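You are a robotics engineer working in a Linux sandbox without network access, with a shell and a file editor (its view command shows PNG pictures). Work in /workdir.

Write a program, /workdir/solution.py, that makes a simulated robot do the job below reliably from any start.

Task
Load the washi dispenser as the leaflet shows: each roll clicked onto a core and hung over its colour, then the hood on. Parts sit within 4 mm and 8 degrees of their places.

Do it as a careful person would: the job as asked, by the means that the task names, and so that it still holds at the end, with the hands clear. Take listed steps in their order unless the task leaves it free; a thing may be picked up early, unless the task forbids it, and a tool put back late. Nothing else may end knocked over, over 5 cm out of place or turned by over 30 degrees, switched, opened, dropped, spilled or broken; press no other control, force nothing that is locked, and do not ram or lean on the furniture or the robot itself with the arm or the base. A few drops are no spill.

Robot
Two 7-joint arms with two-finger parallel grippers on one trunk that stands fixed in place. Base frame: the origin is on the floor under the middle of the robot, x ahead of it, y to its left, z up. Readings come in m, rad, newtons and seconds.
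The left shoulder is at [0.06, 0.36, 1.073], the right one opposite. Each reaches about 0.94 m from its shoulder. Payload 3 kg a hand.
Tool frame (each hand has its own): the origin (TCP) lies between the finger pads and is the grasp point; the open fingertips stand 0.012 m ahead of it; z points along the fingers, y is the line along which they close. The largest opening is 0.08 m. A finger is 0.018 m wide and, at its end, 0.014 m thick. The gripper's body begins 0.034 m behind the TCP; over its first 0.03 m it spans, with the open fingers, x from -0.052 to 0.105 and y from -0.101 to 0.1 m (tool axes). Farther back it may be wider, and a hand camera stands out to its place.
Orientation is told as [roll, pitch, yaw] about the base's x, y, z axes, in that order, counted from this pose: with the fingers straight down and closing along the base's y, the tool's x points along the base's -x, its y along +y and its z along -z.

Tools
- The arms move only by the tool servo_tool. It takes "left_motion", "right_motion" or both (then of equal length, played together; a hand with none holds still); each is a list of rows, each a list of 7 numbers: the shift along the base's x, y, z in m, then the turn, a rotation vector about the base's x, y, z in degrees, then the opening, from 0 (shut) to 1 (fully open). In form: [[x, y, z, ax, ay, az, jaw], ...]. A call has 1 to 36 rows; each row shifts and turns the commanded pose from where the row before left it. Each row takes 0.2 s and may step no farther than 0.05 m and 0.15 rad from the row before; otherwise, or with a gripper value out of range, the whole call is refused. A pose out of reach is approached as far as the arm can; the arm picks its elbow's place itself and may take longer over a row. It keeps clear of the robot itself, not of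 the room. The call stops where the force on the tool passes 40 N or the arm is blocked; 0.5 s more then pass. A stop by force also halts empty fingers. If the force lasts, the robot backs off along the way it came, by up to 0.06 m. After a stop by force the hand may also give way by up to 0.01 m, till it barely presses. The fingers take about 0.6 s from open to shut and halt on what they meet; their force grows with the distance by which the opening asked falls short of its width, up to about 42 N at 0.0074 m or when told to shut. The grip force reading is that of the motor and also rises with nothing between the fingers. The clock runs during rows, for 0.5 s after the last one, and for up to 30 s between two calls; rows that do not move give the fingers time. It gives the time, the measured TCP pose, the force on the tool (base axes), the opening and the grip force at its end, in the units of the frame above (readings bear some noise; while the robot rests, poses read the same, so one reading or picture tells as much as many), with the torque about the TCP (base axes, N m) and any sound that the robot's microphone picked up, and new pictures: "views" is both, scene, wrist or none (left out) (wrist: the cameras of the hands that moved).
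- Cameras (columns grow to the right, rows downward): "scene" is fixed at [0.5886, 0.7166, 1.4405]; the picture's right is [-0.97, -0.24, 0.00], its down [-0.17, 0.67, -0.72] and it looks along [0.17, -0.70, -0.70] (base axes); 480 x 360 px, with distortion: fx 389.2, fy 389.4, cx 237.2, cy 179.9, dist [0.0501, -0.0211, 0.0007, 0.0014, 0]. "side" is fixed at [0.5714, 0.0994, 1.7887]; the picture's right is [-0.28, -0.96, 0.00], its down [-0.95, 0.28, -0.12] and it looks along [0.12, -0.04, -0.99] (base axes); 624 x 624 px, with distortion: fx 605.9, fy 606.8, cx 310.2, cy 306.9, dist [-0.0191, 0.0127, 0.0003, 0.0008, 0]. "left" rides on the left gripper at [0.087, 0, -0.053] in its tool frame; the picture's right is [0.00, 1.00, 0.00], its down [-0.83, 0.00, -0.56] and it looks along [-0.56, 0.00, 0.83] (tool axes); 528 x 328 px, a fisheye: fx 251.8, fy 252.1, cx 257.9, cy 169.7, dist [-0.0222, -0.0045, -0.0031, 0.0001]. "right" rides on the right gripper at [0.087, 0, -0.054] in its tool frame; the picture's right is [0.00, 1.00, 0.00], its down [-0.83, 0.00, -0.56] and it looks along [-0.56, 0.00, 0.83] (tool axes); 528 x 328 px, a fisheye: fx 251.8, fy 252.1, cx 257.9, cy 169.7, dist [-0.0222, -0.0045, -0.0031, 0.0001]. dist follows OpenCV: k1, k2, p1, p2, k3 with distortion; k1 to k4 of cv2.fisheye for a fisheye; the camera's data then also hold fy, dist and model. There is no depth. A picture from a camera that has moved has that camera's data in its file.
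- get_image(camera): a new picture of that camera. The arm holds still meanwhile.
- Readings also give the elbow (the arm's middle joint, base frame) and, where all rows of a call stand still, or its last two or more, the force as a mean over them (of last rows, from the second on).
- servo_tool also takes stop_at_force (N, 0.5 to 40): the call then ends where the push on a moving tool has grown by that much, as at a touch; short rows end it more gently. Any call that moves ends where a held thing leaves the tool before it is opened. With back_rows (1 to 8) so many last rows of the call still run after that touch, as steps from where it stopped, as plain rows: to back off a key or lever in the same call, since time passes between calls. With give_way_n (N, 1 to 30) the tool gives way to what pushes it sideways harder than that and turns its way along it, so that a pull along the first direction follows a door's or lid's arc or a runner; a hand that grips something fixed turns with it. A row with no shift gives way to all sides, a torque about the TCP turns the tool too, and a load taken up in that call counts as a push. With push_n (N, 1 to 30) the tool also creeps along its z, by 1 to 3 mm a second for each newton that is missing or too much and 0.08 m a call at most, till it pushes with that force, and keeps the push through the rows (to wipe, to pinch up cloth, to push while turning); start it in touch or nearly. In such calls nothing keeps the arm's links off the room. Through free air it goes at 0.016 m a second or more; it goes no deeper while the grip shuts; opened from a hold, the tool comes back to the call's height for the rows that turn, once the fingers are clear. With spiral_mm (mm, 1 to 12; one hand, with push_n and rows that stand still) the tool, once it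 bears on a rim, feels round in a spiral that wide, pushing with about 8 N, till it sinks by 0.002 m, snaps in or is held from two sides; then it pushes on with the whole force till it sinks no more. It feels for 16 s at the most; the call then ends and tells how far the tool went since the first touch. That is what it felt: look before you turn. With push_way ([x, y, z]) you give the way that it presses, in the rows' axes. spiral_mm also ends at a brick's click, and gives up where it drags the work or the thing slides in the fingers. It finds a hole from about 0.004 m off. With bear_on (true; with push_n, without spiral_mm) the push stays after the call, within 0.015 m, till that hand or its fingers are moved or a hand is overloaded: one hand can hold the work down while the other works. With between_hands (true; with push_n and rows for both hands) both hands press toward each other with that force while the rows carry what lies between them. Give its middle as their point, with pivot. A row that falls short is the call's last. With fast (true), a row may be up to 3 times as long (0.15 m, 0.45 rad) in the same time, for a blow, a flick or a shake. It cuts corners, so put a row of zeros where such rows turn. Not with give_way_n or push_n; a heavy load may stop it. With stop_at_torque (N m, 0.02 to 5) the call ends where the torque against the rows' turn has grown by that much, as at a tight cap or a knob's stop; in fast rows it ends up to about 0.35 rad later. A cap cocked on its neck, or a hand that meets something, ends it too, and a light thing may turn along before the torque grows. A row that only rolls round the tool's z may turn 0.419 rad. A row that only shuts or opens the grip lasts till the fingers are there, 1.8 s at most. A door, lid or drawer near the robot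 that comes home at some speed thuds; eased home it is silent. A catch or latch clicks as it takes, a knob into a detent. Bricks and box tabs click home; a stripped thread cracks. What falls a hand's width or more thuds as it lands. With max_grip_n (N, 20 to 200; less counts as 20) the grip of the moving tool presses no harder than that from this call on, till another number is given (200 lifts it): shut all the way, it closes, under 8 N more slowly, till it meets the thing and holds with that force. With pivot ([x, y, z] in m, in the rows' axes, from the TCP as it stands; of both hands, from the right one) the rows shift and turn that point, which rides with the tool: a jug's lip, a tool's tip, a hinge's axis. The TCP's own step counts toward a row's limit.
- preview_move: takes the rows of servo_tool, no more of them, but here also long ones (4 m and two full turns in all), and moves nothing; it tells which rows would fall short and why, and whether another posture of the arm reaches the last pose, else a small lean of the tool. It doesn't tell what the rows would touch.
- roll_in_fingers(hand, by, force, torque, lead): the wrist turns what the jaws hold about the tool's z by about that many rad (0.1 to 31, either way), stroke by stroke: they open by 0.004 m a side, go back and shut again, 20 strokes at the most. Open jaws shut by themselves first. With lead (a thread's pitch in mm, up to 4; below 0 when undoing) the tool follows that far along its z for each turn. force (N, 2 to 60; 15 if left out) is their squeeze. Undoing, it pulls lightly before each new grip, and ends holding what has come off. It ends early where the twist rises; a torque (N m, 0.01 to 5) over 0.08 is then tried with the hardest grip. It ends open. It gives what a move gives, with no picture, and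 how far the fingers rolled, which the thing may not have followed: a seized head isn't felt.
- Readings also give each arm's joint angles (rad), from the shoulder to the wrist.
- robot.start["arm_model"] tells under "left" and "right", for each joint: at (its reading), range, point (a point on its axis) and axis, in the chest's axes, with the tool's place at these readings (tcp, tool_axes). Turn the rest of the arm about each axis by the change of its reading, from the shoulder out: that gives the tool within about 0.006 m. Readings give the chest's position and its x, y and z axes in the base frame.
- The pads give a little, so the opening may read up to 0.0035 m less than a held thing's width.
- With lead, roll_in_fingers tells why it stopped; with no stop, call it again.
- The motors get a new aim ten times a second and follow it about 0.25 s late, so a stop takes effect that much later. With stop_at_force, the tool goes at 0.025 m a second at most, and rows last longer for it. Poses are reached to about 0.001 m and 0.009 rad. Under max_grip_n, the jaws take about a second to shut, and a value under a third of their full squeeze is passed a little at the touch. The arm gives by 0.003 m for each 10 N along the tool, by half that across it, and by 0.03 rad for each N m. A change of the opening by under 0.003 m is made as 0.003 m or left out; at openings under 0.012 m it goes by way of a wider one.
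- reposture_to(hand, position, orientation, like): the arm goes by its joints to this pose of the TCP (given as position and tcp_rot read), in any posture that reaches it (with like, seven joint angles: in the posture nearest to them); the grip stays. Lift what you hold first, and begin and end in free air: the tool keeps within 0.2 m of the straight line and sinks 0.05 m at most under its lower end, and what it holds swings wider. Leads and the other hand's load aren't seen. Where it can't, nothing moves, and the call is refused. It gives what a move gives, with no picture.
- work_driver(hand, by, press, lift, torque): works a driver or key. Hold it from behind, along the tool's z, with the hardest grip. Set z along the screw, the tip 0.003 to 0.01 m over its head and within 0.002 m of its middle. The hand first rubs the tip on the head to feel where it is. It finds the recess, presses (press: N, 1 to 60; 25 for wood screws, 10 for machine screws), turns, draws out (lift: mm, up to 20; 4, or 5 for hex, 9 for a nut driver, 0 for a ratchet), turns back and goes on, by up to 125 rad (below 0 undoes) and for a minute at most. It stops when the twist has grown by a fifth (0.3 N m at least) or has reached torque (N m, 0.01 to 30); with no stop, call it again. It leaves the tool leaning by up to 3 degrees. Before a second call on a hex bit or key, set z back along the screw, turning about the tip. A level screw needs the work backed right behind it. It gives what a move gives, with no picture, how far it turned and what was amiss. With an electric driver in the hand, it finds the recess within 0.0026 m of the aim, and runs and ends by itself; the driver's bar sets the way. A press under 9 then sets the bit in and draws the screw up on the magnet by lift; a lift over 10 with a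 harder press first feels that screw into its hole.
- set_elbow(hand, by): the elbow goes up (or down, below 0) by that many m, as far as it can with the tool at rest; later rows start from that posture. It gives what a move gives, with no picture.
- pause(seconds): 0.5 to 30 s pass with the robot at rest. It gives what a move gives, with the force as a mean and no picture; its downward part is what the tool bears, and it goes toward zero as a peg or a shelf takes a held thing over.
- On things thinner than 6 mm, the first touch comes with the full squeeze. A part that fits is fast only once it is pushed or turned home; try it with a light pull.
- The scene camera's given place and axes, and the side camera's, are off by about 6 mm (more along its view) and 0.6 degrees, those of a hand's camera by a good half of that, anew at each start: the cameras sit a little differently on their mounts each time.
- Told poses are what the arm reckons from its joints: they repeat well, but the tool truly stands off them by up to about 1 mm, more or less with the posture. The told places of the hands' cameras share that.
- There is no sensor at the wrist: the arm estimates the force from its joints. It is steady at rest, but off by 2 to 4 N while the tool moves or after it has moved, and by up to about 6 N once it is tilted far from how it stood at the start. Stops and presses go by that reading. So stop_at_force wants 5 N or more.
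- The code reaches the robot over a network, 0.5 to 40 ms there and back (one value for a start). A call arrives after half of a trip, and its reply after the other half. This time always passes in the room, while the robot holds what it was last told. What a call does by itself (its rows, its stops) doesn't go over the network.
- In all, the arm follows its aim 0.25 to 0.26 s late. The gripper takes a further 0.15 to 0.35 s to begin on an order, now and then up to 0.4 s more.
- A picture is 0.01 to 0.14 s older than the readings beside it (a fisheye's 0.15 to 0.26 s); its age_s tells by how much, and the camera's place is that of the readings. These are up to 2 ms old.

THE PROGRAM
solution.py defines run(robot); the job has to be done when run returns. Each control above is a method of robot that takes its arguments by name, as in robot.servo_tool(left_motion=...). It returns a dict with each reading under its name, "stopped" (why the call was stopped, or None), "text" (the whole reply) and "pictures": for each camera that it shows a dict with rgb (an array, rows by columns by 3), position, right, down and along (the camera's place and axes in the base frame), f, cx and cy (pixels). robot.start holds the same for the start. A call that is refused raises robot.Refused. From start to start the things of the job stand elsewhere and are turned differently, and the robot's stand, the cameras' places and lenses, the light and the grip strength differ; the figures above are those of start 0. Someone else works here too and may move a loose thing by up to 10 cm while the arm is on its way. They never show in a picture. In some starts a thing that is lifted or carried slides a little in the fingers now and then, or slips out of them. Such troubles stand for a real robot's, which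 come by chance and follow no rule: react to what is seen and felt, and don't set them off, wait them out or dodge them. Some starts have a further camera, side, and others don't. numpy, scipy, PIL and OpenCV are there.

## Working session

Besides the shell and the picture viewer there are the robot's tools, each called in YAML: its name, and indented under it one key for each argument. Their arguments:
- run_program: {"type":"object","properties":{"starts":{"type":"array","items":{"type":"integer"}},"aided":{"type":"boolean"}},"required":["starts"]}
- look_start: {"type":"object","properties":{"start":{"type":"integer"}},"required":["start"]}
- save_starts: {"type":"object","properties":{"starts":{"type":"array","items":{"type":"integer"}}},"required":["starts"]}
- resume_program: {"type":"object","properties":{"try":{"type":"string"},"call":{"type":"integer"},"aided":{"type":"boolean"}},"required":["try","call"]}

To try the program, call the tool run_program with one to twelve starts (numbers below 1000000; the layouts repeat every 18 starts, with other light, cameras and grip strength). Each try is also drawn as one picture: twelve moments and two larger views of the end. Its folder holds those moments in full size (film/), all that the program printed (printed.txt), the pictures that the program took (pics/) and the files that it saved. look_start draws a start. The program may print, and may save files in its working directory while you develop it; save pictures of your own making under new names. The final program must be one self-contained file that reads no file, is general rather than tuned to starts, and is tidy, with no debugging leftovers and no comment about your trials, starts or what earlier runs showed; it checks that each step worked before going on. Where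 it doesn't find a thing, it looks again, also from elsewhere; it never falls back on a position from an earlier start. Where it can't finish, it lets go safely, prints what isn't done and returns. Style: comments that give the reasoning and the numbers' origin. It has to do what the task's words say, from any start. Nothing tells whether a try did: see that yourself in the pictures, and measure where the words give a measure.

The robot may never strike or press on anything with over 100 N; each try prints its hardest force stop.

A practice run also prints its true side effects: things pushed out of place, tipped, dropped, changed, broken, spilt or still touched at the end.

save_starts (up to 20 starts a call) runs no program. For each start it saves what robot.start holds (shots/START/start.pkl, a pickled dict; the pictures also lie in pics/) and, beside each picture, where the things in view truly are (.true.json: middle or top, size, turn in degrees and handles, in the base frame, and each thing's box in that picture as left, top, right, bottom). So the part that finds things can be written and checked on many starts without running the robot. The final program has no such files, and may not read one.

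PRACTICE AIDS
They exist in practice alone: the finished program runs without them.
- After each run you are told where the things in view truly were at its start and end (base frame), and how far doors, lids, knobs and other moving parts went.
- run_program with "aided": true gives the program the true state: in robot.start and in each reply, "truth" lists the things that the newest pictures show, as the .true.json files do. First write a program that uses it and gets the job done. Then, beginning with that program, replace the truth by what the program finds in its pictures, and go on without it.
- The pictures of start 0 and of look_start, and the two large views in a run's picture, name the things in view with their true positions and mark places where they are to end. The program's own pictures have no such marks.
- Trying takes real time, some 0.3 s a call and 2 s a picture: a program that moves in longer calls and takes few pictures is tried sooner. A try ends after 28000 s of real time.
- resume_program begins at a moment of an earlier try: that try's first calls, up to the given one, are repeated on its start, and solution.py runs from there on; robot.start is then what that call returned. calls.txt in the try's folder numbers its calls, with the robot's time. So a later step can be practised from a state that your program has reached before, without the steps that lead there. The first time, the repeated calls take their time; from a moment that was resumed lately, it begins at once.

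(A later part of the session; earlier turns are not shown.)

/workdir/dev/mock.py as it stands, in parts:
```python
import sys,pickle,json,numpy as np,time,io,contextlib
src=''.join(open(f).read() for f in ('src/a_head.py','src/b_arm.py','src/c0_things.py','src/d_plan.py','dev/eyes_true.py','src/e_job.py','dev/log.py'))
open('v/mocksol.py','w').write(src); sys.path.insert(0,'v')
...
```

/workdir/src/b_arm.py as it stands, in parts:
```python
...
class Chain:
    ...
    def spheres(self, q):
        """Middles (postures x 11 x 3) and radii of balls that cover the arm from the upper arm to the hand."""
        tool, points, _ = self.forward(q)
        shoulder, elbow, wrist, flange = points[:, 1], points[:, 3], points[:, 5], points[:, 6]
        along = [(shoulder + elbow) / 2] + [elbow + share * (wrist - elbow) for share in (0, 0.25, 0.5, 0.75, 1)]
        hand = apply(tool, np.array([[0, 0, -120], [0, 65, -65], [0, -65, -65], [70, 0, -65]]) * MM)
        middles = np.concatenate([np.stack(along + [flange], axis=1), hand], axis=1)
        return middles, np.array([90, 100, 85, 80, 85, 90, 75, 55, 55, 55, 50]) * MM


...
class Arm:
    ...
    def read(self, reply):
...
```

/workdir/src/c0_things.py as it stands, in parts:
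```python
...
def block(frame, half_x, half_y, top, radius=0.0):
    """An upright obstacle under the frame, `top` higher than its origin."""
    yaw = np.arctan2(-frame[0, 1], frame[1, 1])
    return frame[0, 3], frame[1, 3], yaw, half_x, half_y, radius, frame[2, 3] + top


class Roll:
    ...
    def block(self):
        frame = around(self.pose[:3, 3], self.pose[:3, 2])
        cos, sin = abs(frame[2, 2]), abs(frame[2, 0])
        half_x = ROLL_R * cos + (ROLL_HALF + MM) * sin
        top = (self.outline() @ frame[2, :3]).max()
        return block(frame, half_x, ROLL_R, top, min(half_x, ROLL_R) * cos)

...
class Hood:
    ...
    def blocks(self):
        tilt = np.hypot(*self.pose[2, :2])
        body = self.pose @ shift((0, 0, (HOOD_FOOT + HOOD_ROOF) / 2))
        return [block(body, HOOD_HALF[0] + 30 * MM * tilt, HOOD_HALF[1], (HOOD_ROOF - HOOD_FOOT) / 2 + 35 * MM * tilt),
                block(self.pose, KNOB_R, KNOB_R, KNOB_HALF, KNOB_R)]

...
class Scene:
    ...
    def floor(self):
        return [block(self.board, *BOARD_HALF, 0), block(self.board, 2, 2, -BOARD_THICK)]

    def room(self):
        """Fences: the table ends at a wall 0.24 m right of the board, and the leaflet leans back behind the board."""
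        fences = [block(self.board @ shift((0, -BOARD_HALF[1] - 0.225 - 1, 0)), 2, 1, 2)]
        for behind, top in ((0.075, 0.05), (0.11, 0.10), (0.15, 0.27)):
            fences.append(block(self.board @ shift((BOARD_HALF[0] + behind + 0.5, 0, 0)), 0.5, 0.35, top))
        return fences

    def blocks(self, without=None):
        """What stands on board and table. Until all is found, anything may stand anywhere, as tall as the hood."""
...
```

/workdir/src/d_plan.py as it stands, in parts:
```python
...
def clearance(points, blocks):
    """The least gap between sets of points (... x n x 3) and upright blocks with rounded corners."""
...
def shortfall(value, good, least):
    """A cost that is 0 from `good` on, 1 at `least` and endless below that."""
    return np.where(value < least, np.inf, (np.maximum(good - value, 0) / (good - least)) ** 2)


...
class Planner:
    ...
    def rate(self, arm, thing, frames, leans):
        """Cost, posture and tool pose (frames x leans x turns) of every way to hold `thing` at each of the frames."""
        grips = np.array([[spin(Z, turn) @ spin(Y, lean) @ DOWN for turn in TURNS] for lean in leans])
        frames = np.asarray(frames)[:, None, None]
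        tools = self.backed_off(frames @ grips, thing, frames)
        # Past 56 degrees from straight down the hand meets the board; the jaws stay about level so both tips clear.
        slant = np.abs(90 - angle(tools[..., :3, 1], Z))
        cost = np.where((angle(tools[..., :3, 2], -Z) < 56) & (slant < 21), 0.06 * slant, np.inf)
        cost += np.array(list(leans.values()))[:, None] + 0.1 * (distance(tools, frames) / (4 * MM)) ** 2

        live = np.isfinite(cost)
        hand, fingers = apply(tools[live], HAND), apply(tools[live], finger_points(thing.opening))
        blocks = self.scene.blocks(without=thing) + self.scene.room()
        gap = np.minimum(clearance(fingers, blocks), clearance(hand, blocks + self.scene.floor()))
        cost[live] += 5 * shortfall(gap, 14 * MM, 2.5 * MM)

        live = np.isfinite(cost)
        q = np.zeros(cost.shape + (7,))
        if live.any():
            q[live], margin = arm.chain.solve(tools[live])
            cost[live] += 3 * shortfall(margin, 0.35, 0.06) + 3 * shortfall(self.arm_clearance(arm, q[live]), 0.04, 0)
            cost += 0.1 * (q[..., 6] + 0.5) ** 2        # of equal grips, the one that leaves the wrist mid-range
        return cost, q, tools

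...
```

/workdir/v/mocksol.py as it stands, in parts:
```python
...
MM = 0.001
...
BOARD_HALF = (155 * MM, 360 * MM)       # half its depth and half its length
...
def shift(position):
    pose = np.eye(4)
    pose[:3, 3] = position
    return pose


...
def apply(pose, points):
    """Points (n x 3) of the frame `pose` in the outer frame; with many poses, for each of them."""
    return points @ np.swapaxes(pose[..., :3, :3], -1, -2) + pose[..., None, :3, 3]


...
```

```bash
cd /workdir && python3 - <<'E'
s=open('src/b_arm.py').read()
s=s.replace("""        hand = apply(tool, np.array([[0, 0, -120], [0, 65, -65], [0, -65, -65], [70, 0, -65]]) * MM)
        middles = np.concatenate([np.stack(along + [flange], axis=1), hand], axis=1)
        return middles, np.array([90, 100, 85, 80, 85, 90, 75, 55, 55, 55, 50]) * MM""","""        hand = apply(tool, np.array([[0, 0, -200], [0, 0, -110], [0, 65, -65], [0, -65, -65], [70, 0, -65]]) * MM)
        middles = np.concatenate([np.stack(along, axis=1), hand], axis=1)
        return middles, np.array([90, 100, 85, 80, 85, 90, 65, 55, 55, 55, 50]) * MM""").replace("shoulder, elbow, wrist, flange = points[:, 1], points[:, 3], points[:, 5], points[:, 6]","shoulder, elbow, wrist = points[:, 1], points[:, 3], points[:, 5]")
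open('src/b_arm.py','w').write(s)
s=open('src/c0_things.py').read()
s=s.replace("""-BOARD_HALF[1] - 0.225 - 1, 0)), 2, 1, 2)]
        for behind, top in ((0.075, 0.05), (0.11, 0.10), (0.15, 0.27)):
            fences.append(block(self.board @ shift((BOARD_HALF[0] + behind + 0.5, 0, 0)), 0.5, 0.35, top))""","""-BOARD_HALF[1] - 0.235 - 1, 0)), 2, 1, 2)]
        for top in np.arange(1, 5) * 0.065:     # four steps up the leaflet, which goes back by half its height
            fences.append(block(self.board @ shift((BOARD_HALF[0] + 0.07 + top / 2 + 0.5, 0, 0)), 0.5, 0.35, top))""")
open('src/c0_things.py','w').write(s)
s=open('src/d_plan.py').read()
s=s.replace("""        blocks = self.scene.blocks(without=thing) + self.scene.room()
        gap = np.minimum(clearance(fingers, blocks), clearance(hand, blocks + self.scene.floor()))
        cost[live] += 5 * shortfall(gap, 14 * MM, 2.5 * MM)
""","""        blocks = self.scene.blocks(without=thing)
        gap = np.minimum(clearance(fingers, blocks), clearance(hand, blocks + self.scene.floor()))
        cost[live] += 5 * shortfall(gap, 14 * MM, 2.5 * MM)
        cost[live] += 3 * shortfall(clearance(np.hstack([hand, fingers]), self.scene.room()), 50 * MM, 0)
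""")
open('src/d_plan.py','w').write(s)
E
export OMP_NUM_THREADS=1; (python3 dev/mock.py 5 15 16 7 > v/a.txt 2>&1 & python3 dev/mock.py 13 14 -v > v/b.txt 2>&1; wait); cat v/a.txt; grep -B6 '!!!' v/b.txt; grep "PLAN\|==" v/b.txt | grep -v none | tail -26
```

```text
== start 5 20s calls 253 rows 1350 views 63 repostures 24
== start 15 18s calls 241 rows 1407 views 65 repostures 14
== start 16 12s calls 244 rows 1355 views 65 repostures 16
PLAN give_core red roll 0.9s right cost 10.6 (0.801 -0.008 0.766 yaw 38 th -18 sl 12) -> (0.739 -0.032 0.767 yaw 80 th -33 sl 0) h 0.815
== start 7 19s calls 260 rows 1486 views 67 repostures 20
PLAN give_core red roll 1.8s right cost 7.2 (0.872 -0.137 0.757 yaw 10 th -24 sl 0) -> (0.586 -0.147 0.767 yaw 30 th -24 sl 0) h 0.825
PLAN give_core orange roll 0.2s right cost 7.2 (0.814 -0.059 0.766 yaw 90 th -33 sl 0) -> (0.636 0.291 0.800 yaw 50 th -33 sl 0) h 0.848
view 43 pick_set_down_stand right [0.5789 0.2162 0.8471] w 0.064
   truth blue washi roll [0.58, 0.218, 0.838] -> [0.58, 0.218, 0.79] 123.0 0
view 44 carry_set_down_stand right [ 0.44   -0.1271  0.8211] w 0.042
   truth blue washi roll [0.58, 0.218, 0.79] -> [0.44, -0.125, 0.819] 123.0 0
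   in hand, off by [-0. -0. -0.]
PLAN hang blue roll 0.1s left cost 0.2 (0.440 -0.125 0.774 yaw -90 th 0 sl 0) -> (0.540 -0.072 0.789 yaw -90 th 0 sl 0) h 0.837
!!! margin right -1.0 [-0.88 -0.3   1.24  2.63  1.46  1.    0.83]
PLAN cover hood 0.2s right cost 1.4 (0.739 -0.112 0.819 yaw -1 th 8 sl 0) -> (0.540 -0.025 0.831 yaw -0 th 0 sl -0) h 0.896
== start 14 49s calls 293 rows 1577 views 73 repostures 23
PLAN give_core red roll 2.8s right cost 3.9 (0.811 -0.125 0.763 yaw 80 th 0 sl 0) -> (0.620 -0.175 0.764 yaw 70 th 0 sl 0) h 0.812
PLAN give_core red roll 0.2s left cost 0.7 (0.620 -0.175 0.763 yaw -50 th 0 sl 0) -> (0.780 0.346 0.797 yaw -30 th 0 sl 0) h 0.845
PLAN stand red roll 4.7s left cost 5.1 (0.780 0.348 0.792 yaw -90 th -45 sl 0) -> (0.619 0.244 0.773 yaw -135 th 45 sl 0) h 0.841
PLAN hang red roll 0.1s left cost 1.6 (0.620 0.245 0.774 yaw -135 th -0 sl 10) -> (0.740 0.103 0.789 yaw -90 th -0 sl -0) h 0.847
PLAN give_core orange roll 1.8s right cost 3.3 (0.720 -0.234 0.763 yaw 70 th 0 sl 0) -> (0.660 -0.155 0.764 yaw 70 th 0 sl 0) h 0.812
PLAN give_core orange roll 0.2s left cost 1.3 (0.660 -0.155 0.763 yaw -100 th 0 sl 0) -> (0.690 0.346 0.797 yaw -40 th 0 sl 0) h 0.845
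PLAN stand orange roll 6.7s left cost 5.5 (0.690 0.348 0.792 yaw -90 th -45 sl 0) -> (0.619 0.244 0.773 yaw -135 th 45 sl 0) h 0.831
PLAN hang orange roll 0.1s left cost 1.6 (0.620 0.245 0.774 yaw -135 th -0 sl 10) -> (0.740 0.072 0.789 yaw -90 th -0 sl -0) h 0.847
PLAN give_core yellow roll 0.2s right cost 2.5 (0.868 -0.257 0.765 yaw 10 th -12 sl 0) -> (0.689 0.189 0.799 yaw 40 th -12 sl 0) h 0.847
PLAN stand yellow roll 1.3s right cost 3.5 (0.688 0.189 0.792 yaw 20 th -45 sl 0) -> (0.740 -0.157 0.773 yaw -90 th 45 sl 0) h 0.851
PLAN hang yellow roll 0.1s right cost 0.5 (0.740 -0.155 0.774 yaw 90 th 0 sl -0) -> (0.740 0.041 0.789 yaw 90 th 0 sl -0) h 0.837
PLAN give_core green roll 4.6s right cost 3.6 (0.780 -0.296 0.763 yaw 30 th 0 sl 0) -> (0.620 -0.175 0.764 yaw 50 th 0 sl 0) h 0.812
PLAN give_core green roll 0.2s left cost 0.8 (0.620 -0.175 0.763 yaw -50 th 0 sl 0) -> (0.690 0.268 0.797 yaw -20 th 0 sl 0) h 0.845
PLAN stand green roll 1.0s right cost 3.1 (0.689 0.266 0.792 yaw 50 th -45 sl 0) -> (0.740 -0.157 0.773 yaw -90 th 45 sl 0) h 0.851
PLAN hang green roll 0.1s right cost 0.4 (0.740 -0.155 0.774 yaw 90 th 0 sl -0) -> (0.740 0.009 0.789 yaw 90 th 0 sl -0) h 0.837
PLAN give_core blue roll 1.3s right cost 3.7 (0.627 -0.395 0.754 yaw 30 th 0 sl 0) -> (0.620 -0.195 0.764 yaw 50 th 0 sl 0) h 0.812
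PLAN give_core blue roll 0.2s left cost 0.8 (0.620 -0.195 0.763 yaw -70 th 0 sl 0) -> (0.780 0.268 0.797 yaw -30 th 0 sl 0) h 0.845
PLAN stand blue roll 6.3s left cost 5.2 (0.781 0.270 0.792 yaw -110 th -45 sl 0) -> (0.639 -0.156 0.773 yaw -135 th 45 sl 0) h 0.841
PLAN hang blue roll 0.1s right cost 1.1 (0.640 -0.155 0.774 yaw 45 th 0 sl 10) -> (0.740 -0.022 0.789 yaw 90 th 0 sl -0) h 0.837
PLAN give_core purple roll 2.5s right cost 2.9 (0.649 -0.308 0.763 yaw 40 th 0 sl 0) -> (0.620 -0.195 0.764 yaw 50 th 0 sl 0) h 0.812
PLAN give_core purple roll 0.2s left cost 0.8 (0.620 -0.195 0.763 yaw -70 th 0 sl 0) -> (0.780 0.190 0.797 yaw -40 th 0 sl 0) h 0.845
PLAN stand purple roll 5.9s left cost 5.0 (0.781 0.192 0.792 yaw -110 th -45 sl 0) -> (0.639 -0.156 0.773 yaw -135 th 45 sl 0) h 0.841
PLAN hang purple roll 0.1s right cost 1.1 (0.640 -0.155 0.774 yaw 45 th 0 sl 10) -> (0.740 -0.053 0.789 yaw 90 th 0 sl -0) h 0.837
PLAN cover hood 0.2s left cost 0.3 (0.600 0.019 0.823 yaw -51 th 0 sl 0) -> (0.740 0.025 0.831 yaw -60 th 0 sl 0) h 0.895
```

```bash
cd /workdir && cat src/a_head.py src/b_arm.py src/c0_things.py src/d_plan.py dev/eyes_true.py src/e_job.py dev/log.py > solution.py
```

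```text
(no output)
```

run_program:
  starts: [0,1,2,3,4,5]
  aided: true

```text
start 0: the program ran to its end; ended at 155 s after 90 calls; force stops 0; side effects: none; picture: runs/006_start0/film.png
truly, at the start (base frame, m): tape core middle [0.69, 0.24, 0.79], turned 90.0 degrees; tape core middle [0.69, 0.318, 0.79], turned 90.0 degrees; tape core middle [0.69, 0.396, 0.79], turned 90.0 degrees; tape core middle [0.78, 0.24, 0.79], turned 90.0 degrees; tape core middle [0.78, 0.318, 0.79], turned 90.0 degrees; tape core middle [0.78, 0.396, 0.79], turned 90.0 degrees; dust hood middle [0.878, 0.101, 0.788], turned 58.0 degrees; red washi roll middle [0.855, -0.088, 0.756], turned 124.0 degrees; orange washi roll middle [0.674, -0.352, 0.747], turned -109.0 degrees; yellow washi roll middle [0.776, -0.146, 0.756], turned -117.0 degrees; green washi roll middle [0.78, -0.246, 0.756], turned 90.0 degrees; blue washi roll middle [0.598, -0.209, 0.756], turned -77.0 degrees; purple washi roll middle [0.64, -0.013, 0.756], turned 176.0 degrees; washi dispenser middle [0.74, 0.075, 0.772], turned -90.0 degrees; loading board middle [0.74, 0.075, 0.76], turned -90.0 degrees
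truly, at the end (base frame, m): tape core middle [0.69, 0.24, 0.79], turned 90.0 degrees; tape core middle [0.69, 0.318, 0.79], turned 90.0 degrees; tape core middle [0.69, 0.396, 0.79], turned 90.0 degrees; tape core middle [0.78, 0.24, 0.79], turned 90.0 degrees; tape core middle [0.78, 0.318, 0.79], turned 90.0 degrees; tape core middle [0.73, 0.154, 0.786], turned -177.0 degrees; dust hood middle [0.878, 0.101, 0.788], turned 58.0 degrees; red washi roll middle [0.73, 0.154, 0.786], turned -177.0 degrees; orange washi roll middle [0.664, -0.205, 0.756], turned -100.0 degrees; yellow washi roll middle [0.776, -0.146, 0.756], turned -117.0 degrees; green washi roll middle [0.78, -0.246, 0.756], turned 90.0 degrees; blue washi roll middle [0.598, -0.209, 0.756], turned -77.0 degrees; purple washi roll middle [0.64, -0.013, 0.756], turned 176.0 degrees; washi dispenser middle [0.734, 0.076, 0.772], turned -87.0 degrees; loading board middle [0.74, 0.075, 0.76], turned -90.0 degrees
36 0.8259] err [ 0.2 -0.1 -0.1] F [0.3 1.3 0.6] w 0.0424 ["left joints allow a turn about the tool's z of: [2.793, -3.84]"]
     play left 2 {'stop_at_force': 5} aim [0.7394 0.1536 0.7869] err [ 0.  -0.3  2.6] F [0.6 0.7 0.9] w 0.0424 ["left joints allow a turn about the tool's z of: [2.793, -3.84]", 'stopped in row 2 (left hand): the force on the tool changed by as much as was asked; the c']
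     play left 1  aim [0.7394 0.1533 0.7895] err [ 0.   0.  -0.1] F [0.3 0.6 0.3] w 0.0644 ["left joints allow a turn about the tool's z of: [2.793, -3.84]"]
     play left 4  aim [0.7394 0.1533 0.8445] err [-0.2  0.1 -0.4] F [0.3 0.3 0.4] w 0.0644 ["left joints allow a turn about the tool's z of: [2.793, -3.665]"]
view 21 hang left [0.7392 0.1534 0.8441] w 0.0644
   truth red washi roll [0.741, 0.152, 0.834] -> [0.73, 0.154, 0.786] -177.0 90
   truth washi dispenser [0.74, 0.075, 0.772] -> [0.734, 0.076, 0.772] -87.0 0
PLAN give_core orange roll 0.2s none
PLAN give_core orange roll 0.8s right cost 3.5 (0.674 -0.352 0.754 yaw 30 th 0 sl 0) -> (0.660 -0.145 0.764 yaw 50 th 0 sl 0) h 0.812
     play left 6  aim [0.7393 0.1533 0.939 ] err [-0. -0. -0.] F [ 0.3  0.3 -0.1] w 0.0644 ["left joints allow a turn about the tool's z of: [2.618, -3.665]"]
     reposture left [0.36 0.34 1.1 ] dq 0.01 
     play right 23  aim [ 0.674  -0.352   0.8095] err [0.6 0.1 0.6] F [-0.5 -0.2  1.9] w 0.0637 ["right joints allow a turn about the tool's z of: [3.142, -3.665]"]
view 22 pick_set_down_give_core right [ 0.6746 -0.3519  0.8101] w 0.0637
     play right 4  aim [ 0.674  -0.352   0.7795] err [ 0.4  0.2 -0.2] F [-1.4 -0.1  1.7] w 0.0637 ["right joints allow a turn about the tool's z of: [3.142, -3.665]"]
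     play right 1 {'stop_at_force': 12} aim [ 0.674  -0.352   0.7545] err [ 0.8 -0.1  0.4] F [-1.1 -1.3  0.5] w 0.0637 ["right joints allow a turn about the tool's z of: [3.142, -3.665]"]
     play right 1  aim [ 0.674  -0.352   0.7545] err [0.  0.  0.5] F [-0.7 -0.7  1.1] w 0.0408 ["right joints allow a turn about the tool's z of: [3.142, -3.665]"]
     play right 16  aim [ 0.66  -0.145  0.812] err [  1.5 -17.9  -0.3] F [-1.2 -0.6  1. ] w 0.0 ["right joints allow a turn about the tool's z of: [3.142, -3.665]", 'stopped in row 13 (right hand): the held thing left the tool; the commanded pose is now th']
view 23 carry_set_down_give_core right [ 0.6615 -0.1629  0.8117] w 0.0
   truth orange washi roll [0.674, -0.352, 0.747] -> [0.664, -0.205, 0.756] -100.0 0
Not done: slipped orange roll

start 1: the program ran to its end; ended at 316 s after 181 calls; force stops 0; side effects: none; picture: runs/006_start1/film.png
truly, at the start (base frame, m): tape core middle [0.54, 0.19, 0.79], turned 90.0 degrees; tape core middle [0.54, 0.268, 0.79], turned 90.0 degrees; tape core middle [0.54, 0.346, 0.79], turned 90.0 degrees; tape core middle [0.63, 0.19, 0.79], turned 90.0 degrees; tape core middle [0.63, 0.268, 0.79], turned 90.0 degrees; tape core middle [0.63, 0.346, 0.79], turned 90.0 degrees; dust hood middle [0.772, 0.067, 0.786], turned 75.0 degrees; red washi roll middle [0.681, -0.231, 0.756], turned -135.0 degrees; orange washi roll middle [0.512, -0.235, 0.756], turned 10.0 degrees; yellow washi roll middle [0.475, -0.405, 0.747], turned 27.0 degrees; green washi roll middle [0.63, -0.296, 0.756], turned 90.0 degrees; blue washi roll middle [0.445, -0.067, 0.756], turned -129.0 degrees; purple washi roll middle [0.444, -0.215, 0.756], turned -25.0 degrees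; washi dispenser middle [0.59, 0.025, 0.772], turned -90.0 degrees; loading board middle [0.59, 0.025, 0.76], turned -90.0 degrees
truly, at the end (base frame, m): tape core middle [0.586, 0.071, 0.786], turned 1.0 degrees; tape core middle [0.586, 0.041, 0.786], turned 1.0 degrees; tape core middle [0.592, 0.307, 0.763], turned 172.0 degrees; tape core middle [0.63, 0.19, 0.79], turned 90.0 degrees; tape core middle [0.63, 0.268, 0.79], turned 90.0 degrees; tape core middle [0.585, 0.104, 0.786], turned -179.0 degrees; dust hood middle [0.772, 0.067, 0.786], turned 75.0 degrees; red washi roll middle [0.585, 0.104, 0.786], turned -179.0 degrees; orange washi roll middle [0.586, 0.071, 0.786], turned 1.0 degrees; yellow washi roll middle [0.586, 0.041, 0.786], turned 1.0 degrees; green washi roll middle [0.592, 0.307, 0.763], turned 132.0 degrees; blue washi roll middle [0.445, -0.067, 0.756], turned -129.0 degrees; purple washi roll middle [0.444, -0.215, 0.756], turned -25.0 degrees; washi dispenser middle [0.586, 0.025, 0.772], turned -89.0 degrees; loading board middle [0.59, 0.025, 0.76], turned -90.0 degrees
838] 129.0 0
   in hand, off by [-0.2  0.4  0.4]
     play right 3  aim [0.5373 0.3423 0.8216] err [ 0.2 -0.2 -0.3] F [-3.1  0.4  1.6] w 0.0421 ["right joints allow a turn about the tool's z of: [2.269, -4.014]"]
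     play right 1 {'stop_at_force': 8} aim [0.5373 0.3423 0.7956] err [0.5 0.9 4.9] F [-2.5  0.1  7.2] w 0.0426 ["right joints allow a turn about the tool's z of: [2.269, -4.014]"]
     play right 1 {'stop_at_force': 28} aim [0.5373 0.3423 0.7826] err [ 0.8  1.  16.6] F [-6.5 -8.3 22.3] w 0.0426 ["right joints allow a turn about the tool's z of: [2.269, -4.014]", 'heard: snap']
     play right 1  aim [0.5373 0.3423 0.7996] err [ 0.3 -0.1 -0.1] F [-0.6  0.3  0.8] w 0.0426 ["right joints allow a turn about the tool's z of: [2.269, -4.014]"]
     play right 1  aim [0.5373 0.3423 0.7996] err [ 0.3 -0.1 -0.1] F [-0.6  0.3  0.3] w 0.0635 ["right joints allow a turn about the tool's z of: [2.269, -4.014]"]
     play right 4  aim [0.5373 0.3423 0.8546] err [-0.3 -0.8  0.2] F [-1.6  2.6 -0.4] w 0.0635 ["right joints allow a turn about the tool's z of: [2.269, -4.014]"]
PLAN hang green roll 0.0s none
PLAN stand green roll 0.8s right cost 2.8 (0.539 0.344 0.792 yaw 50 th -45 sl 0) -> (0.690 -0.097 0.773 yaw -89 th 45 sl 0) h 0.861
     play right 7  aim [0.5386 0.3444 0.8471] err [-0.4  0.3  0.6] F [-1.8  0.8 -2.3] w 0.0635 ["right joints allow a turn about the tool's z of: [2.618, -4.538]"]
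view 36 pick_set_down_stand right [0.5382 0.3447 0.8477] w 0.0635
   truth green washi roll [0.54, 0.346, 0.838] -> [0.54, 0.346, 0.79] 130.0 0
     play right 4  aim [0.5386 0.3444 0.8171] err [-0.  -0.1 -0.3] F [-1.8  3.6 -0.3] w 0.0635 ["right joints allow a turn about the tool's z of: [2.618, -4.712]"]
     play right 1 {'stop_at_force': 12} aim [0.5386 0.3444 0.7921] err [ 0.1  0.2 -0. ] F [0.  1.2 0.5] w 0.0635 ["right joints allow a turn about the tool's z of: [2.618, -4.712]"]
     play right 1  aim [0.5386 0.3444 0.7921] err [0.2 0.1 0.1] F [0.  1.2 0.5] w 0.0428 ["right joints allow a turn about the tool's z of: [2.618, -4.712]"]
     play right 38  aim [ 0.69   -0.0971  0.8211] err [-111.4  323.4   40.1] F [-3.   2.6  1.2] w 0.0 ["right joints allow a turn about the tool's z of: [2.269, -5.061]", 'stopped in row 14 (right hand): the held thing left the tool; the commanded pose is now th']
view 37 carry_set_down_stand right [0.5786 0.2263 0.8612] w 0.0
   truth green washi roll [0.54, 0.346, 0.79] -> [0.592, 0.307, 0.763] 132.0 161
Not done: slipped green roll

start 2: the program ran to its end; ended at 511 s after 307 calls; force stops 0; side effects: none; picture: runs/006_start2/film.png
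truly, at the start (base frame, m): tape core middle [0.59, 0.24, 0.79], turned 90.0 degrees; tape core middle [0.59, 0.318, 0.79], turned 90.0 degrees; tape core middle [0.59, 0.396, 0.79], turned 90.0 degrees; tape core middle [0.68, 0.24, 0.79], turned 90.0 degrees; tape core middle [0.68, 0.318, 0.79], turned 90.0 degrees; tape core middle [0.68, 0.396, 0.79], turned 90.0 degrees; dust hood middle [0.818, -0.132, 0.786], turned 84.0 degrees; red washi roll middle [0.77, 0.096, 0.756], turned 63.0 degrees; orange washi roll middle [0.549, -0.235, 0.756], turned 71.0 degrees; yellow washi roll middle [0.659, -0.177, 0.756], turned 22.0 degrees; green washi roll middle [0.68, -0.246, 0.756], turned 90.0 degrees; blue washi roll middle [0.56, 0.098, 0.756], turned -29.0 degrees; purple washi roll middle [0.602, -0.383, 0.747], turned 82.0 degrees; washi dispenser middle [0.64, 0.075, 0.772], turned -90.0 degrees; loading board middle [0.64, 0.075, 0.76], turned -90.0 degrees
truly, at the end (base frame, m): tape core middle [0.64, 0.091, 0.786], turned 0.0 degrees; tape core middle [0.64, 0.06, 0.786], turned 0.0 degrees; tape core middle [0.639, 0.121, 0.786], turned -180.0 degrees; tape core middle [0.64, -0.003, 0.786], turned 180.0 degrees; tape core middle [0.64, 0.028, 0.786], turned -180.0 degrees; tape core middle [0.64, 0.153, 0.786], turned -180.0 degrees; dust hood middle [0.641, 0.076, 0.795], turned 90.0 degrees; red washi roll middle [0.64, 0.153, 0.786], turned 0.0 degrees; orange washi roll middle [0.639, 0.121, 0.786], turned -180.0 degrees; yellow washi roll middle [0.64, 0.091, 0.786], turned 0.0 degrees; green washi roll middle [0.64, 0.06, 0.786], turned 0.0 degrees; blue washi roll middle [0.64, 0.028, 0.786], turned 0.0 degrees; purple washi roll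 middle [0.64, -0.003, 0.786], turned 180.0 degrees
he tool's z of: [1.92, -4.014]"]
     play right 1 {'stop_at_force': 12} aim [ 0.8229 -0.1327  0.8222] err [-0.3 -0.4 -0.2] F [0.8 0.6 2.2] w 0.046 ["right joints allow a turn about the tool's z of: [1.92, -4.014]"]
     play right 1  aim [ 0.8229 -0.1327  0.8222] err [-0.2 -0.4 -0.1] F [ 0.7 -0.5  1.8] w 0.0192 ["right joints allow a turn about the tool's z of: [1.92, -4.014]"]
     play right 20  aim [0.6393 0.0749 0.8971] err [ 0.3  0.2 -0.3] F [ 1.  -0.3  1. ] w 0.0192 ["right joints allow a turn about the tool's z of: [1.92, -4.712]"]
view 60 carry_cover right [0.6396 0.0751 0.8968] w 0.0192
   truth dust hood [0.818, -0.132, 0.786] -> [0.64, 0.074, 0.86] 90.0 1
   in hand, off by [-0.5 -1.7 -0.4]
     play right 3  aim [0.6396 0.0761 0.8973] err [ 0.4  0.3 -0.3] F [0.9 0.  0.4] w 0.0192 ["right joints allow a turn about the tool's z of: [1.92, -4.712]"]
view 61 cover right [0.64   0.0764 0.897 ] w 0.0192
     play right 2 {'stop_at_force': 6} aim [0.6396 0.0761 0.8473] err [ 0.2 -0.3  0.1] F [0.9 0.4 0.8] w 0.0192 ["right joints allow a turn about the tool's z of: [1.92, -4.712]"]
view 62 cover right [0.6398 0.0758 0.8474] w 0.0192
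   truth dust hood [0.641, 0.076, 0.86] -> [0.64, 0.075, 0.811] 90.0 1
     play right 1 {'stop_at_force': 6} aim [0.6396 0.0761 0.8293] err [ 0.7 -0.4  3.1] F [2.  1.1 4.6] w 0.0192 ["right joints allow a turn about the tool's z of: [1.92, -4.712]"]
     play right 1  aim [0.6396 0.0761 0.8293] err [ 0.5 -0.3  3.1] F [0.5 1.6 1.2] w 0.0463 ["right joints allow a turn about the tool's z of: [1.92, -4.712]"]
     play right 4  aim [0.6396 0.0761 0.8843] err [-0.4 -0.2  0.2] F [0.7 1.8 0.7] w 0.0463 ["right joints allow a turn about the tool's z of: [1.92, -4.712]"]
view 63 cover right [0.6392 0.0759 0.8845] w 0.0463
   truth dust hood [0.64, 0.075, 0.811] -> [0.641, 0.076, 0.795] 90.0 0
     play right 12  aim [0.6189 0.0898 0.9005] err [ 0.1  0.4 -0.1] F [0.5 0.  2. ] w 0.0463 ["right joints allow a turn about the tool's z of: [0.873, -5.411]"]
view 64 look_cover right [0.619  0.0902 0.9004] w 0.0463
     play right 17  aim [0.6189 0.0602 0.9005] err [-0.2 -0.3  0.1] F [0.  0.2 0.4] w 0.0463 ["right joints allow a turn about the tool's z of: [2.443, -4.189]"]
view 65 look_cover right [0.6187 0.0599 0.9006] w 0.0463
     play right 4  aim [0.6188 0.0601 0.939 ] err [-0.4 -0.  -0.3] F [2.7 0.  0.5] w 0.0463 ["right joints allow a turn about the tool's z of: [2.094, -4.014]"]
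     reposture right [ 0.36 -0.34  1.1 ] dq 0.01

start 3: the program ran to its end; ended at 135 s after 79 calls; force stops 0; side effects: none; picture: runs/006_start3/film.png
truly, at the start (base frame, m): tape core middle [0.54, 0.14, 0.79], turned 90.0 degrees; tape core middle [0.54, 0.218, 0.79], turned 90.0 degrees; tape core middle [0.54, 0.296, 0.79], turned 90.0 degrees; tape core middle [0.63, 0.14, 0.79], turned 90.0 degrees; tape core middle [0.63, 0.218, 0.79], turned 90.0 degrees; tape core middle [0.63, 0.296, 0.79], turned 90.0 degrees; dust hood middle [0.464, 0.053, 0.788], turned -92.0 degrees; red washi roll middle [0.468, -0.204, 0.756], turned -81.0 degrees; orange washi roll middle [0.695, -0.168, 0.756], turned 65.0 degrees; yellow washi roll middle [0.52, -0.271, 0.756], turned -73.0 degrees; green washi roll middle [0.63, -0.346, 0.756], turned 90.0 degrees; blue washi roll middle [0.696, -0.243, 0.756], turned -23.0 degrees; purple washi roll middle [0.61, -0.483, 0.747], turned 175.0 degrees; washi dispenser middle [0.59, -0.025, 0.772], turned -90.0 degrees; loading board middle [0.59, -0.025, 0.76], turned -90.0 degrees
truly, at the end (base frame, m): tape core middle [0.54, 0.14, 0.79], turned 90.0 degrees; tape core middle [0.54, 0.218, 0.79], turned 90.0 degrees; tape core middle [0.54, 0.296, 0.79], turned 90.0 degrees; tape core middle [0.63, 0.14, 0.79], turned 90.0 degrees; tape core middle [0.63, 0.218, 0.79], turned 90.0 degrees; tape core middle [0.59, 0.052, 0.786], turned 180.0 degrees; dust hood middle [0.464, 0.053, 0.788], turned -92.0 degrees; red washi roll middle [0.59, 0.052, 0.786], turned 0.0 degrees; orange washi roll middle [0.669, -0.09, 0.756], turned 69.0 degrees; yellow washi roll middle [0.52,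 -0.271, 0.756], turned -73.0 degrees; green washi roll middle [0.63, -0.346, 0.756], turned 90.0 degrees; blue washi roll middle [0.696, -0.243, 0.756], turned -23.0 degrees; purple washi roll middle [0.61, -0.483, 0.747], turned 175.0 degrees; washi dispenser middle [0.59, -0.025, 0.772], turned -90.0 degrees; loading board middle [0.59, -0.025, 0.76], turned -90.0 degrees; dispenser leaflet middle [0.931, -0.05, 0.873], turned -71.0 degrees
-> [0.59, 0.054, 0.834] 0.0 90
   in hand, off by [ 0.3  0.7 -0.5]
     play left 3  aim [0.5894 0.0519 0.8257] err [-0.2 -0.1 -0.6] F [-1.3 -0.3  2.1] w 0.0426 ["left joints allow a turn about the tool's z of: [3.142, -3.665]"]
     play left 2 {'stop_at_force': 5} aim [0.5894 0.0519 0.7867] err [ 0.3 -0.4  2.1] F [-1.8 -1.   3.7] w 0.0426 ["left joints allow a turn about the tool's z of: [3.142, -3.665]", 'stopped in row 2 (left hand): the force on the tool changed by as much as was asked; the c']
     play left 1  aim [0.5897 0.0515 0.7888] err [0. 0. 0.] F [-1.9 -0.9  3.2] w 0.0636 ["left joints allow a turn about the tool's z of: [3.142, -3.665]"]
     play left 4  aim [0.5897 0.0515 0.8438] err [-0.2  0.2  0.2] F [ 2.5 -3.5  2.3] w 0.0636 ["left joints allow a turn about the tool's z of: [3.142, -3.665]"]
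view 19 hang left [0.5895 0.0517 0.844 ] w 0.0636
   truth red washi roll [0.59, 0.054, 0.834] -> [0.59, 0.052, 0.786] 0.0 90
PLAN give_core orange roll 0.3s right cost 1.7 (0.695 -0.170 0.765 yaw 80 th -12 sl 0) -> (0.540 0.294 0.799 yaw 90 th -12 sl 0) h 0.847
     play left 6  aim [0.5896 0.0516 0.939 ] err [-0.4  0.2 -0.1] F [ 0.2 -1.   0.2] w 0.0636 ["left joints allow a turn about the tool's z of: [3.142, -3.665]"]
     reposture left [0.36 0.34 1.1 ] dq 0.01 
     play right 28  aim [ 0.6947 -0.1699  0.8201] err [-0.1 -0.5  0.1] F [ 0.2 -0.5  0.4] w 0.064 ["right joints allow a turn about the tool's z of: [3.84, -2.967]"]
view 20 pick_press_give_core right [ 0.6946 -0.1704  0.8202] w 0.064
     play right 4  aim [ 0.6947 -0.1699  0.7901] err [-0.6 -0.5 -0.1] F [-2.2  0.4  1.8] w 0.064 ["right joints allow a turn about the tool's z of: [3.84, -2.967]"]
     play right 1 {'stop_at_force': 12} aim [ 0.6947 -0.1699  0.7651] err [-0.1 -0.3 -0. ] F [-2.3  0.   0.8] w 0.064 ["right joints allow a turn about the tool's z of: [3.84, -2.967]"]
     play right 1  aim [ 0.6947 -0.1699  0.7651] err [-0.1 -0.3 -0.1] F [-2.4  0.   0.9] w 0.0408 ["right joints allow a turn about the tool's z of: [3.84, -2.967]"]
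     play right 32  aim [0.54   0.2941 0.8471] err [ 1.149e+02 -3.431e+02 -3.000e-01] F [ 0.1 -1.   0.2] w 0.0 ["right joints allow a turn about the tool's z of: [3.665, -3.142]", 'stopped in row 14 (right hand): the held thing left the tool; the commanded pose is now th']
view 21 carry_press_give_core right [ 0.6549 -0.049   0.8468] w 0.0
   truth orange washi roll [0.695, -0.168, 0.756] -> [0.669, -0.09, 0.756] 69.0 0
Not done: slipped orange roll

start 4: the program ran to its end; ended at 615 s after 355 calls; force stops 1, the hardest at 40 N; side effects: none; picture: runs/006_start4/film.png
truly, at the start (base frame, m): tape core middle [0.69, 0.24, 0.79], turned 90.0 degrees; tape core middle [0.69, 0.318, 0.79], turned 90.0 degrees; tape core middle [0.69, 0.396, 0.79], turned 90.0 degrees; tape core middle [0.78, 0.24, 0.79], turned 90.0 degrees; tape core middle [0.78, 0.318, 0.79], turned 90.0 degrees; tape core middle [0.78, 0.396, 0.79], turned 90.0 degrees; dust hood middle [0.874, 0.074, 0.788], turned 99.0 degrees; red washi roll middle [0.672, -0.181, 0.756], turned -26.0 degrees; orange washi roll middle [0.626, -0.096, 0.756], turned 109.0 degrees; yellow washi roll middle [0.623, -0.354, 0.747], turned 58.0 degrees; green washi roll middle [0.78, -0.246, 0.756], turned 90.0 degrees; blue washi roll middle [0.828, -0.365, 0.747], turned 65.0 degrees; purple washi roll middle [0.882, -0.246, 0.756], turned -139.0 degrees; washi dispenser middle [0.74, 0.075, 0.772], turned -90.0 degrees; loading board middle [0.74, 0.075, 0.76], turned -90.0 degrees
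truly, at the end (base frame, m): tape core middle [0.74, 0.091, 0.786], turned 0.0 degrees; tape core middle [0.74, -0.003, 0.786], turned 180.0 degrees; tape core middle [0.74, 0.122, 0.786], turned 180.0 degrees; tape core middle [0.74, 0.028, 0.786], turned 0.0 degrees; tape core middle [0.74, 0.059, 0.786], turned -180.0 degrees; tape core middle [0.74, 0.152, 0.786], turned 0.0 degrees; dust hood middle [0.74, 0.075, 0.795], turned 90.0 degrees; red washi roll middle [0.74, 0.152, 0.786], turned 0.0 degrees; orange washi roll middle [0.74, 0.122, 0.786], turned 180.0 degrees; yellow washi roll middle [0.74, 0.091, 0.786], turned 0.0 degrees; green washi roll middle [0.74, 0.059, 0.786], turned -180.0 degrees; blue washi roll middle [0.74, 0.028, 0.786], turned -180.0 degrees; purple washi roll middle [0.74, -0.003, 0.786], turned 0.0 degrees
"left joints allow a turn about the tool's z of: [3.665, -2.618]"]
     play left 1 {'stop_at_force': 12} aim [0.8722 0.0761 0.8256] err [ 0.2 -0.1  0.3] F [ 1.3  0.4 -1. ] w 0.0456 ["left joints allow a turn about the tool's z of: [3.665, -2.618]"]
     play left 1  aim [0.8722 0.0761 0.8256] err [ 0.2 -0.1  0.3] F [ 1.2  0.5 -1.5] w 0.019 ["left joints allow a turn about the tool's z of: [3.665, -2.618]"]
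     play left 13  aim [0.7384 0.0763 0.8981] err [ 0.4 -0.2 -0.5] F [ 1.3 -0.3 -3.4] w 0.019 ["left joints allow a turn about the tool's z of: [3.84, -2.967]"]
view 66 carry_cover left [0.7388 0.0761 0.8976] w 0.019
   truth dust hood [0.874, 0.075, 0.788] -> [0.741, 0.075, 0.86] 90.0 0
   in hand, off by [0.8 0.1 0.3]
     play left 3  aim [0.7378 0.0761 0.8981] err [0.2 0.7 0.1] F [ 1.4  0.1 -3.6] w 0.019 ["left joints allow a turn about the tool's z of: [3.84, -2.967]"]
view 67 cover left [0.738  0.0768 0.8982] w 0.019
     play left 2 {'stop_at_force': 6} aim [0.7378 0.0761 0.8481] err [ 0.9 -0.1  0.7] F [ 0.5  0.2 -2.5] w 0.019 ["left joints allow a turn about the tool's z of: [3.84, -3.142]"]
view 68 cover left [0.7387 0.076  0.8488] w 0.019
   truth dust hood [0.74, 0.075, 0.861] -> [0.74, 0.075, 0.811] 90.0 0
     play left 1 {'stop_at_force': 6} aim [0.7378 0.0761 0.8301] err [ 0.7 -0.2  3. ] F [ 0.8 -0.4  1.3] w 0.019 ["left joints allow a turn about the tool's z of: [3.84, -3.142]"]
     play left 1  aim [0.7378 0.0761 0.8301] err [ 0.7 -0.1  3. ] F [ 0.5  0.2 -1.8] w 0.046 ["left joints allow a turn about the tool's z of: [3.84, -3.142]"]
     play left 4  aim [0.7378 0.0761 0.8851] err [ 0.1 -0.   0. ] F [ 0.1  0.4 -2. ] w 0.046 ["left joints allow a turn about the tool's z of: [3.84, -2.967]"]
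view 69 cover left [0.7379 0.0761 0.8851] w 0.046
   truth dust hood [0.74, 0.075, 0.811] -> [0.74, 0.075, 0.795] 90.0 0
     play left 8  aim [0.7189 0.0898 0.9005] err [ 0.3 -0.1 -0.1] F [ 0.8  0.  -1.2] w 0.046 ["left joints allow a turn about the tool's z of: [3.84, -2.618]"]
view 70 look_cover left [0.7192 0.0897 0.9004] w 0.046
     play left 17  aim [0.7189 0.0602 0.9005] err [ 0.2 -0.  -0.3] F [ 0.2 -1.  -0.2] w 0.046 ["left joints allow a turn about the tool's z of: [5.061, -1.222]"]
view 71 look_cover left [0.7191 0.0602 0.9002] w 0.046
     play left 4  aim [0.7189 0.0602 0.939 ] err [-0.  -0.4  0.7] F [ 0.3  1.1 -1.7] w 0.046 ["left joints allow a turn about the tool's z of: [5.061, -1.222]"]
     reposture left [0.36 0.34 1.1 ] dq 0.0

start 5: the program ran to its end; ended at 527 s after 313 calls; force stops 1, the hardest at 40 N; side effects: none; picture: runs/006_start5/film.png
truly, at the start (base frame, m): tape core middle [0.39, 0.14, 0.79], turned 90.0 degrees; tape core middle [0.39, 0.218, 0.79], turned 90.0 degrees; tape core middle [0.39, 0.296, 0.79], turned 90.0 degrees; tape core middle [0.48, 0.14, 0.79], turned 90.0 degrees; tape core middle [0.48, 0.218, 0.79], turned 90.0 degrees; tape core middle [0.48, 0.296, 0.79], turned 90.0 degrees; dust hood middle [0.55, -0.025, 0.788], turned -90.0 degrees; red washi roll middle [0.629, -0.137, 0.747], turned 22.0 degrees; orange washi roll middle [0.322, -0.006, 0.756], turned -174.0 degrees; yellow washi roll middle [0.351, -0.092, 0.756], turned 40.0 degrees; green washi roll middle [0.48, -0.346, 0.756], turned 90.0 degrees; blue washi roll middle [0.345, -0.165, 0.756], turned 0.0 degrees; purple washi roll middle [0.35, 0.074, 0.756], turned -53.0 degrees; washi dispenser middle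 [0.44, -0.025, 0.772], turned -90.0 degrees; loading board middle [0.44, -0.025, 0.76], turned -90.0 degrees; dispenser leaflet middle [0.822, -0.019, 0.873], turned -96.0 degrees
truly, at the end (base frame, m): tape core middle [0.427, -0.011, 0.786], turned -6.0 degrees; tape core middle [0.417, -0.104, 0.786], turned 175.0 degrees; tape core middle [0.43, 0.021, 0.786], turned 174.0 degrees; tape core middle [0.42, -0.073, 0.786], turned 174.0 degrees; tape core middle [0.424, -0.042, 0.786], turned 175.0 degrees; tape core middle [0.433, 0.051, 0.786], turned 174.0 degrees; dust hood middle [0.426, -0.026, 0.795], turned -96.0 degrees; red washi roll middle [0.433, 0.051, 0.786], turned 174.0 degrees; orange washi roll middle [0.43, 0.021, 0.786], turned -6.0 degrees; yellow washi roll middle [0.427, -0.011, 0.786], turned 174.0 degrees; green washi roll middle [0.424, -0.042, 0.786], turned 175.0 degrees; blue washi roll middle [0.42, -0.073, 0.786], turned -6.0 degrees; purple washi roll middle [0.417, -0.104, 0.786], turned -5.0 degrees
 -2.3] w 0.0455 ["left joints allow a turn about the tool's z of: [3.84, -2.967]"]
     play left 1  aim [ 0.55  -0.025  0.823] err [ 0.1  0.1 -0.1] F [ 3.6 -2.1 -2.2] w 0.0194 ["left joints allow a turn about the tool's z of: [3.84, -2.967]"]
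     play left 13  aim [ 0.425  -0.026   0.8955] err [ 0.4  0.3 -0.4] F [ 1.8 -0.4 -4. ] w 0.0194 ["left joints allow a turn about the tool's z of: [4.014, -2.443]"]
view 58 carry_cover left [ 0.4254 -0.0257  0.8951] w 0.0194
   truth dust hood [0.55, -0.025, 0.788] -> [0.424, -0.026, 0.861] -96.0 0
   in hand, off by [-1.3 -0.2  0.8]
     play left 3  aim [ 0.4264 -0.0257  0.8946] err [-0.2  0.2 -0.4] F [ 1.3 -0.4 -4.5] w 0.0194 ["left joints allow a turn about the tool's z of: [4.014, -2.443]"]
view 59 cover left [ 0.4262 -0.0255  0.8942] w 0.0194
     play left 2 {'stop_at_force': 6} aim [ 0.4264 -0.0257  0.8446] err [0.  0.1 0. ] F [ 1.   0.3 -3.2] w 0.0194 ["left joints allow a turn about the tool's z of: [4.014, -3.142]"]
view 60 cover left [ 0.4264 -0.0256  0.8446] w 0.0194
   truth dust hood [0.425, -0.025, 0.86] -> [0.426, -0.026, 0.81] -96.0 0
     play left 1 {'stop_at_force': 6} aim [ 0.4264 -0.0257  0.8266] err [ 0.2 -0.2  3.2] F [ 2.5 -0.3  0.4] w 0.0194 ["left joints allow a turn about the tool's z of: [4.014, -3.142]", 'stopped in row 1 (left hand): the force on the tool changed by as much as was asked; the c']
     play left 1  aim [ 0.4266 -0.0259  0.8298] err [0.1 0.  0.1] F [ 2.7 -0.3  0.3] w 0.0464 ["left joints allow a turn about the tool's z of: [4.014, -3.142]"]
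     play left 4  aim [ 0.4266 -0.0259  0.8848] err [-0.4  0.3 -0.4] F [-1.3 -0.5 -1.5] w 0.0464 ["left joints allow a turn about the tool's z of: [4.014, -3.142]"]
view 61 cover left [ 0.4262 -0.0256  0.8844] w 0.0464
   truth dust hood [0.426, -0.026, 0.81] -> [0.426, -0.026, 0.795] -96.0 0
     play left 9  aim [ 0.4039 -0.0112  0.9005] err [0.1 0.3 0.4] F [ 2.5 -0.7 -0.6] w 0.0464 ["left joints allow a turn about the tool's z of: [4.014, -1.92]"]
view 62 look_cover left [ 0.404  -0.0109  0.9009] w 0.0464
     play left 17  aim [ 0.4039 -0.0408  0.9005] err [-0.3  0.1  0.4] F [ 0.5 -2.4 -2.1] w 0.0464 ["left joints allow a turn about the tool's z of: [5.236, -0.698]"]
view 63 look_cover left [ 0.4036 -0.0407  0.9009] w 0.0464
     play left 4  aim [ 0.4038 -0.0408  0.939 ] err [-0.3 -0.   0.2] F [ 0.9 -0.1 -2.1] w 0.0464 ["left joints allow a turn about the tool's z of: [5.061, -0.524]"]
     reposture left [0.36 0.34 1.1 ] dq 0.0
```

```bash
cd /workdir && for s in 0 1 2 3 4 5; do sed -E 's/\["(left|right) joints allow[^]]*\]",? ?//; s/\]$//' runs/006_start$s/printed.txt > v/p$s.txt; done; for s in 0 1 5; do echo == $s; grep -B9 "truth washi disp" v/p$s.txt | cut -c1-170; done | head -120
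```

```text
== 0
view 20 carry_hang left [0.7404 0.1526 0.8375] w 0.0424
   truth red washi roll [0.639, 0.156, 0.771] -> [0.741, 0.152, 0.834] 180.0 90
   in hand, off by [ 0.6 -0.6 -0.2
     play left 3  aim [0.7394 0.1536 0.8259] err [ 0.2 -0.1 -0.1] F [0.3 1.3 0.6] w 0.0424 
     play left 2 {'stop_at_force': 5} aim [0.7394 0.1536 0.7869] err [ 0.  -0.3  2.6] F [0.6 0.7 0.9] w 0.0424 'stopped in row 2 (left hand): the force on the tool change
     play left 1  aim [0.7394 0.1533 0.7895] err [ 0.   0.  -0.1] F [0.3 0.6 0.3] w 0.0644 
     play left 4  aim [0.7394 0.1533 0.8445] err [-0.2  0.1 -0.4] F [0.3 0.3 0.4] w 0.0644 
view 21 hang left [0.7392 0.1534 0.8441] w 0.0644
   truth red washi roll [0.741, 0.152, 0.834] -> [0.73, 0.154, 0.786] -177.0 90
   truth washi dispenser [0.74, 0.075, 0.772] -> [0.734, 0.076, 0.772] -87.0 0
== 1
   in hand, off by [-0.1  0.5 -0.5
     play left 3  aim [0.5906 0.0396 0.8264] err [0.1 0.4 0.5] F [ 1.7 -0.2 -0.4] w 0.0423 
     play left 2 {'stop_at_force': 5} aim [0.5906 0.0396 0.7874] err [ 0.5 -0.6  3. ] F [1.2 1.  0.1] w 0.0423 'stopped in row 2 (left hand): the force on the tool change
     play left 1  aim [0.5911 0.039  0.7904] err [-0.1  0.  -0.1] F [1.9 0.8 0.4] w 0.0644 
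     play left 4  aim [0.5911 0.039  0.8454] err [-0.5  0.6 -0.6] F [1.  1.1 0.2] w 0.0644 
view 33 hang left [0.5906 0.0396 0.8448] w 0.0644
   truth red washi roll [0.59, 0.103, 0.786] -> [0.585, 0.104, 0.786] -179.0 90
   truth orange washi roll [0.59, 0.072, 0.786] -> [0.586, 0.071, 0.786] 1.0 90
   truth yellow washi roll [0.59, 0.041, 0.834] -> [0.586, 0.041, 0.786] 1.0 90
   truth washi dispenser [0.59, 0.025, 0.772] -> [0.586, 0.025, 0.772] -89.0 0
== 5
     play right 3  aim [ 0.4381 -0.0407  0.8328] err [-0.1  0.2 -0.3] F [0.4 1.6 0.2] w 0.0423 
     play right 2 {'stop_at_force': 5} aim [ 0.4381 -0.0407  0.7938] err [0.4 0.4 2.6] F [0.7 0.2 0.3] w 0.0423 'stopped in row 2 (right hand): the force on the tool chan
     play right 1  aim [ 0.4385 -0.0403  0.7964] err [-0.7 -0.1  0.2] F [0.1 0.7 0.5] w 0.0641 
     play right 4  aim [ 0.4385 -0.0403  0.8514] err [-1.  -0.2 -0.1] F [0.6 1.6 1.1] w 0.0641 
view 40 hang right [ 0.4375 -0.0405  0.8513] w 0.0641
   truth red washi roll [0.44, 0.053, 0.786] -> [0.435, 0.051, 0.786] 177.0 90
   truth orange washi roll [0.44, 0.022, 0.786] -> [0.434, 0.021, 0.786] -3.0 90
   truth yellow washi roll [0.44, -0.01, 0.786] -> [0.432, -0.011, 0.786] 177.0 90
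   truth green washi roll [0.441, -0.04, 0.827] -> [0.43, -0.041, 0.786] 178.0 90
   truth washi dispenser [0.44, -0.025, 0.772] -> [0.431, -0.026, 0.772] -93.0 0
--
     play left 2 {'stop_at_force': 5} aim [ 0.4278 -0.1038  0.7864] err [-0.3 -0.4  2.6] F [ 1.  -0.9 -0.4] w 0.0426 'stopped in row 2 (left hand): the force on the tool 
     play left 1  aim [ 0.4275 -0.1042  0.789 ] err [-0.1  0.  -0.1] F [ 1.4 -0.7 -1. ] w 0.0635 
     play left 4  aim [ 0.4275 -0.1042  0.844 ] err [-0.4  0.1 -0.5] F [ 1.1 -0.5 -2.3] w 0.0635 
view 54 hang left [ 0.4271 -0.1041  0.8435] w 0.0635
   truth orange washi roll [0.434, 0.021, 0.786] -> [0.43, 0.021, 0.786] -6.0 90
   truth yellow washi roll [0.432, -0.011, 0.786] -> [0.427, -0.011, 0.786] 174.0 90
   truth green washi roll [0.43, -0.041, 0.786] -> [0.424, -0.042, 0.786] 175.0 90
   truth blue washi roll [0.428, -0.073, 0.786] -> [0.42, -0.073, 0.786] -6.0 90
   truth purple washi roll [0.426, -0.104, 0.834] -> [0.417, -0.104, 0.786] -5.0 90
   truth washi dispenser [0.431, -0.026, 0.772] -> [0.425, -0.026, 0.772] -96.0 0
```

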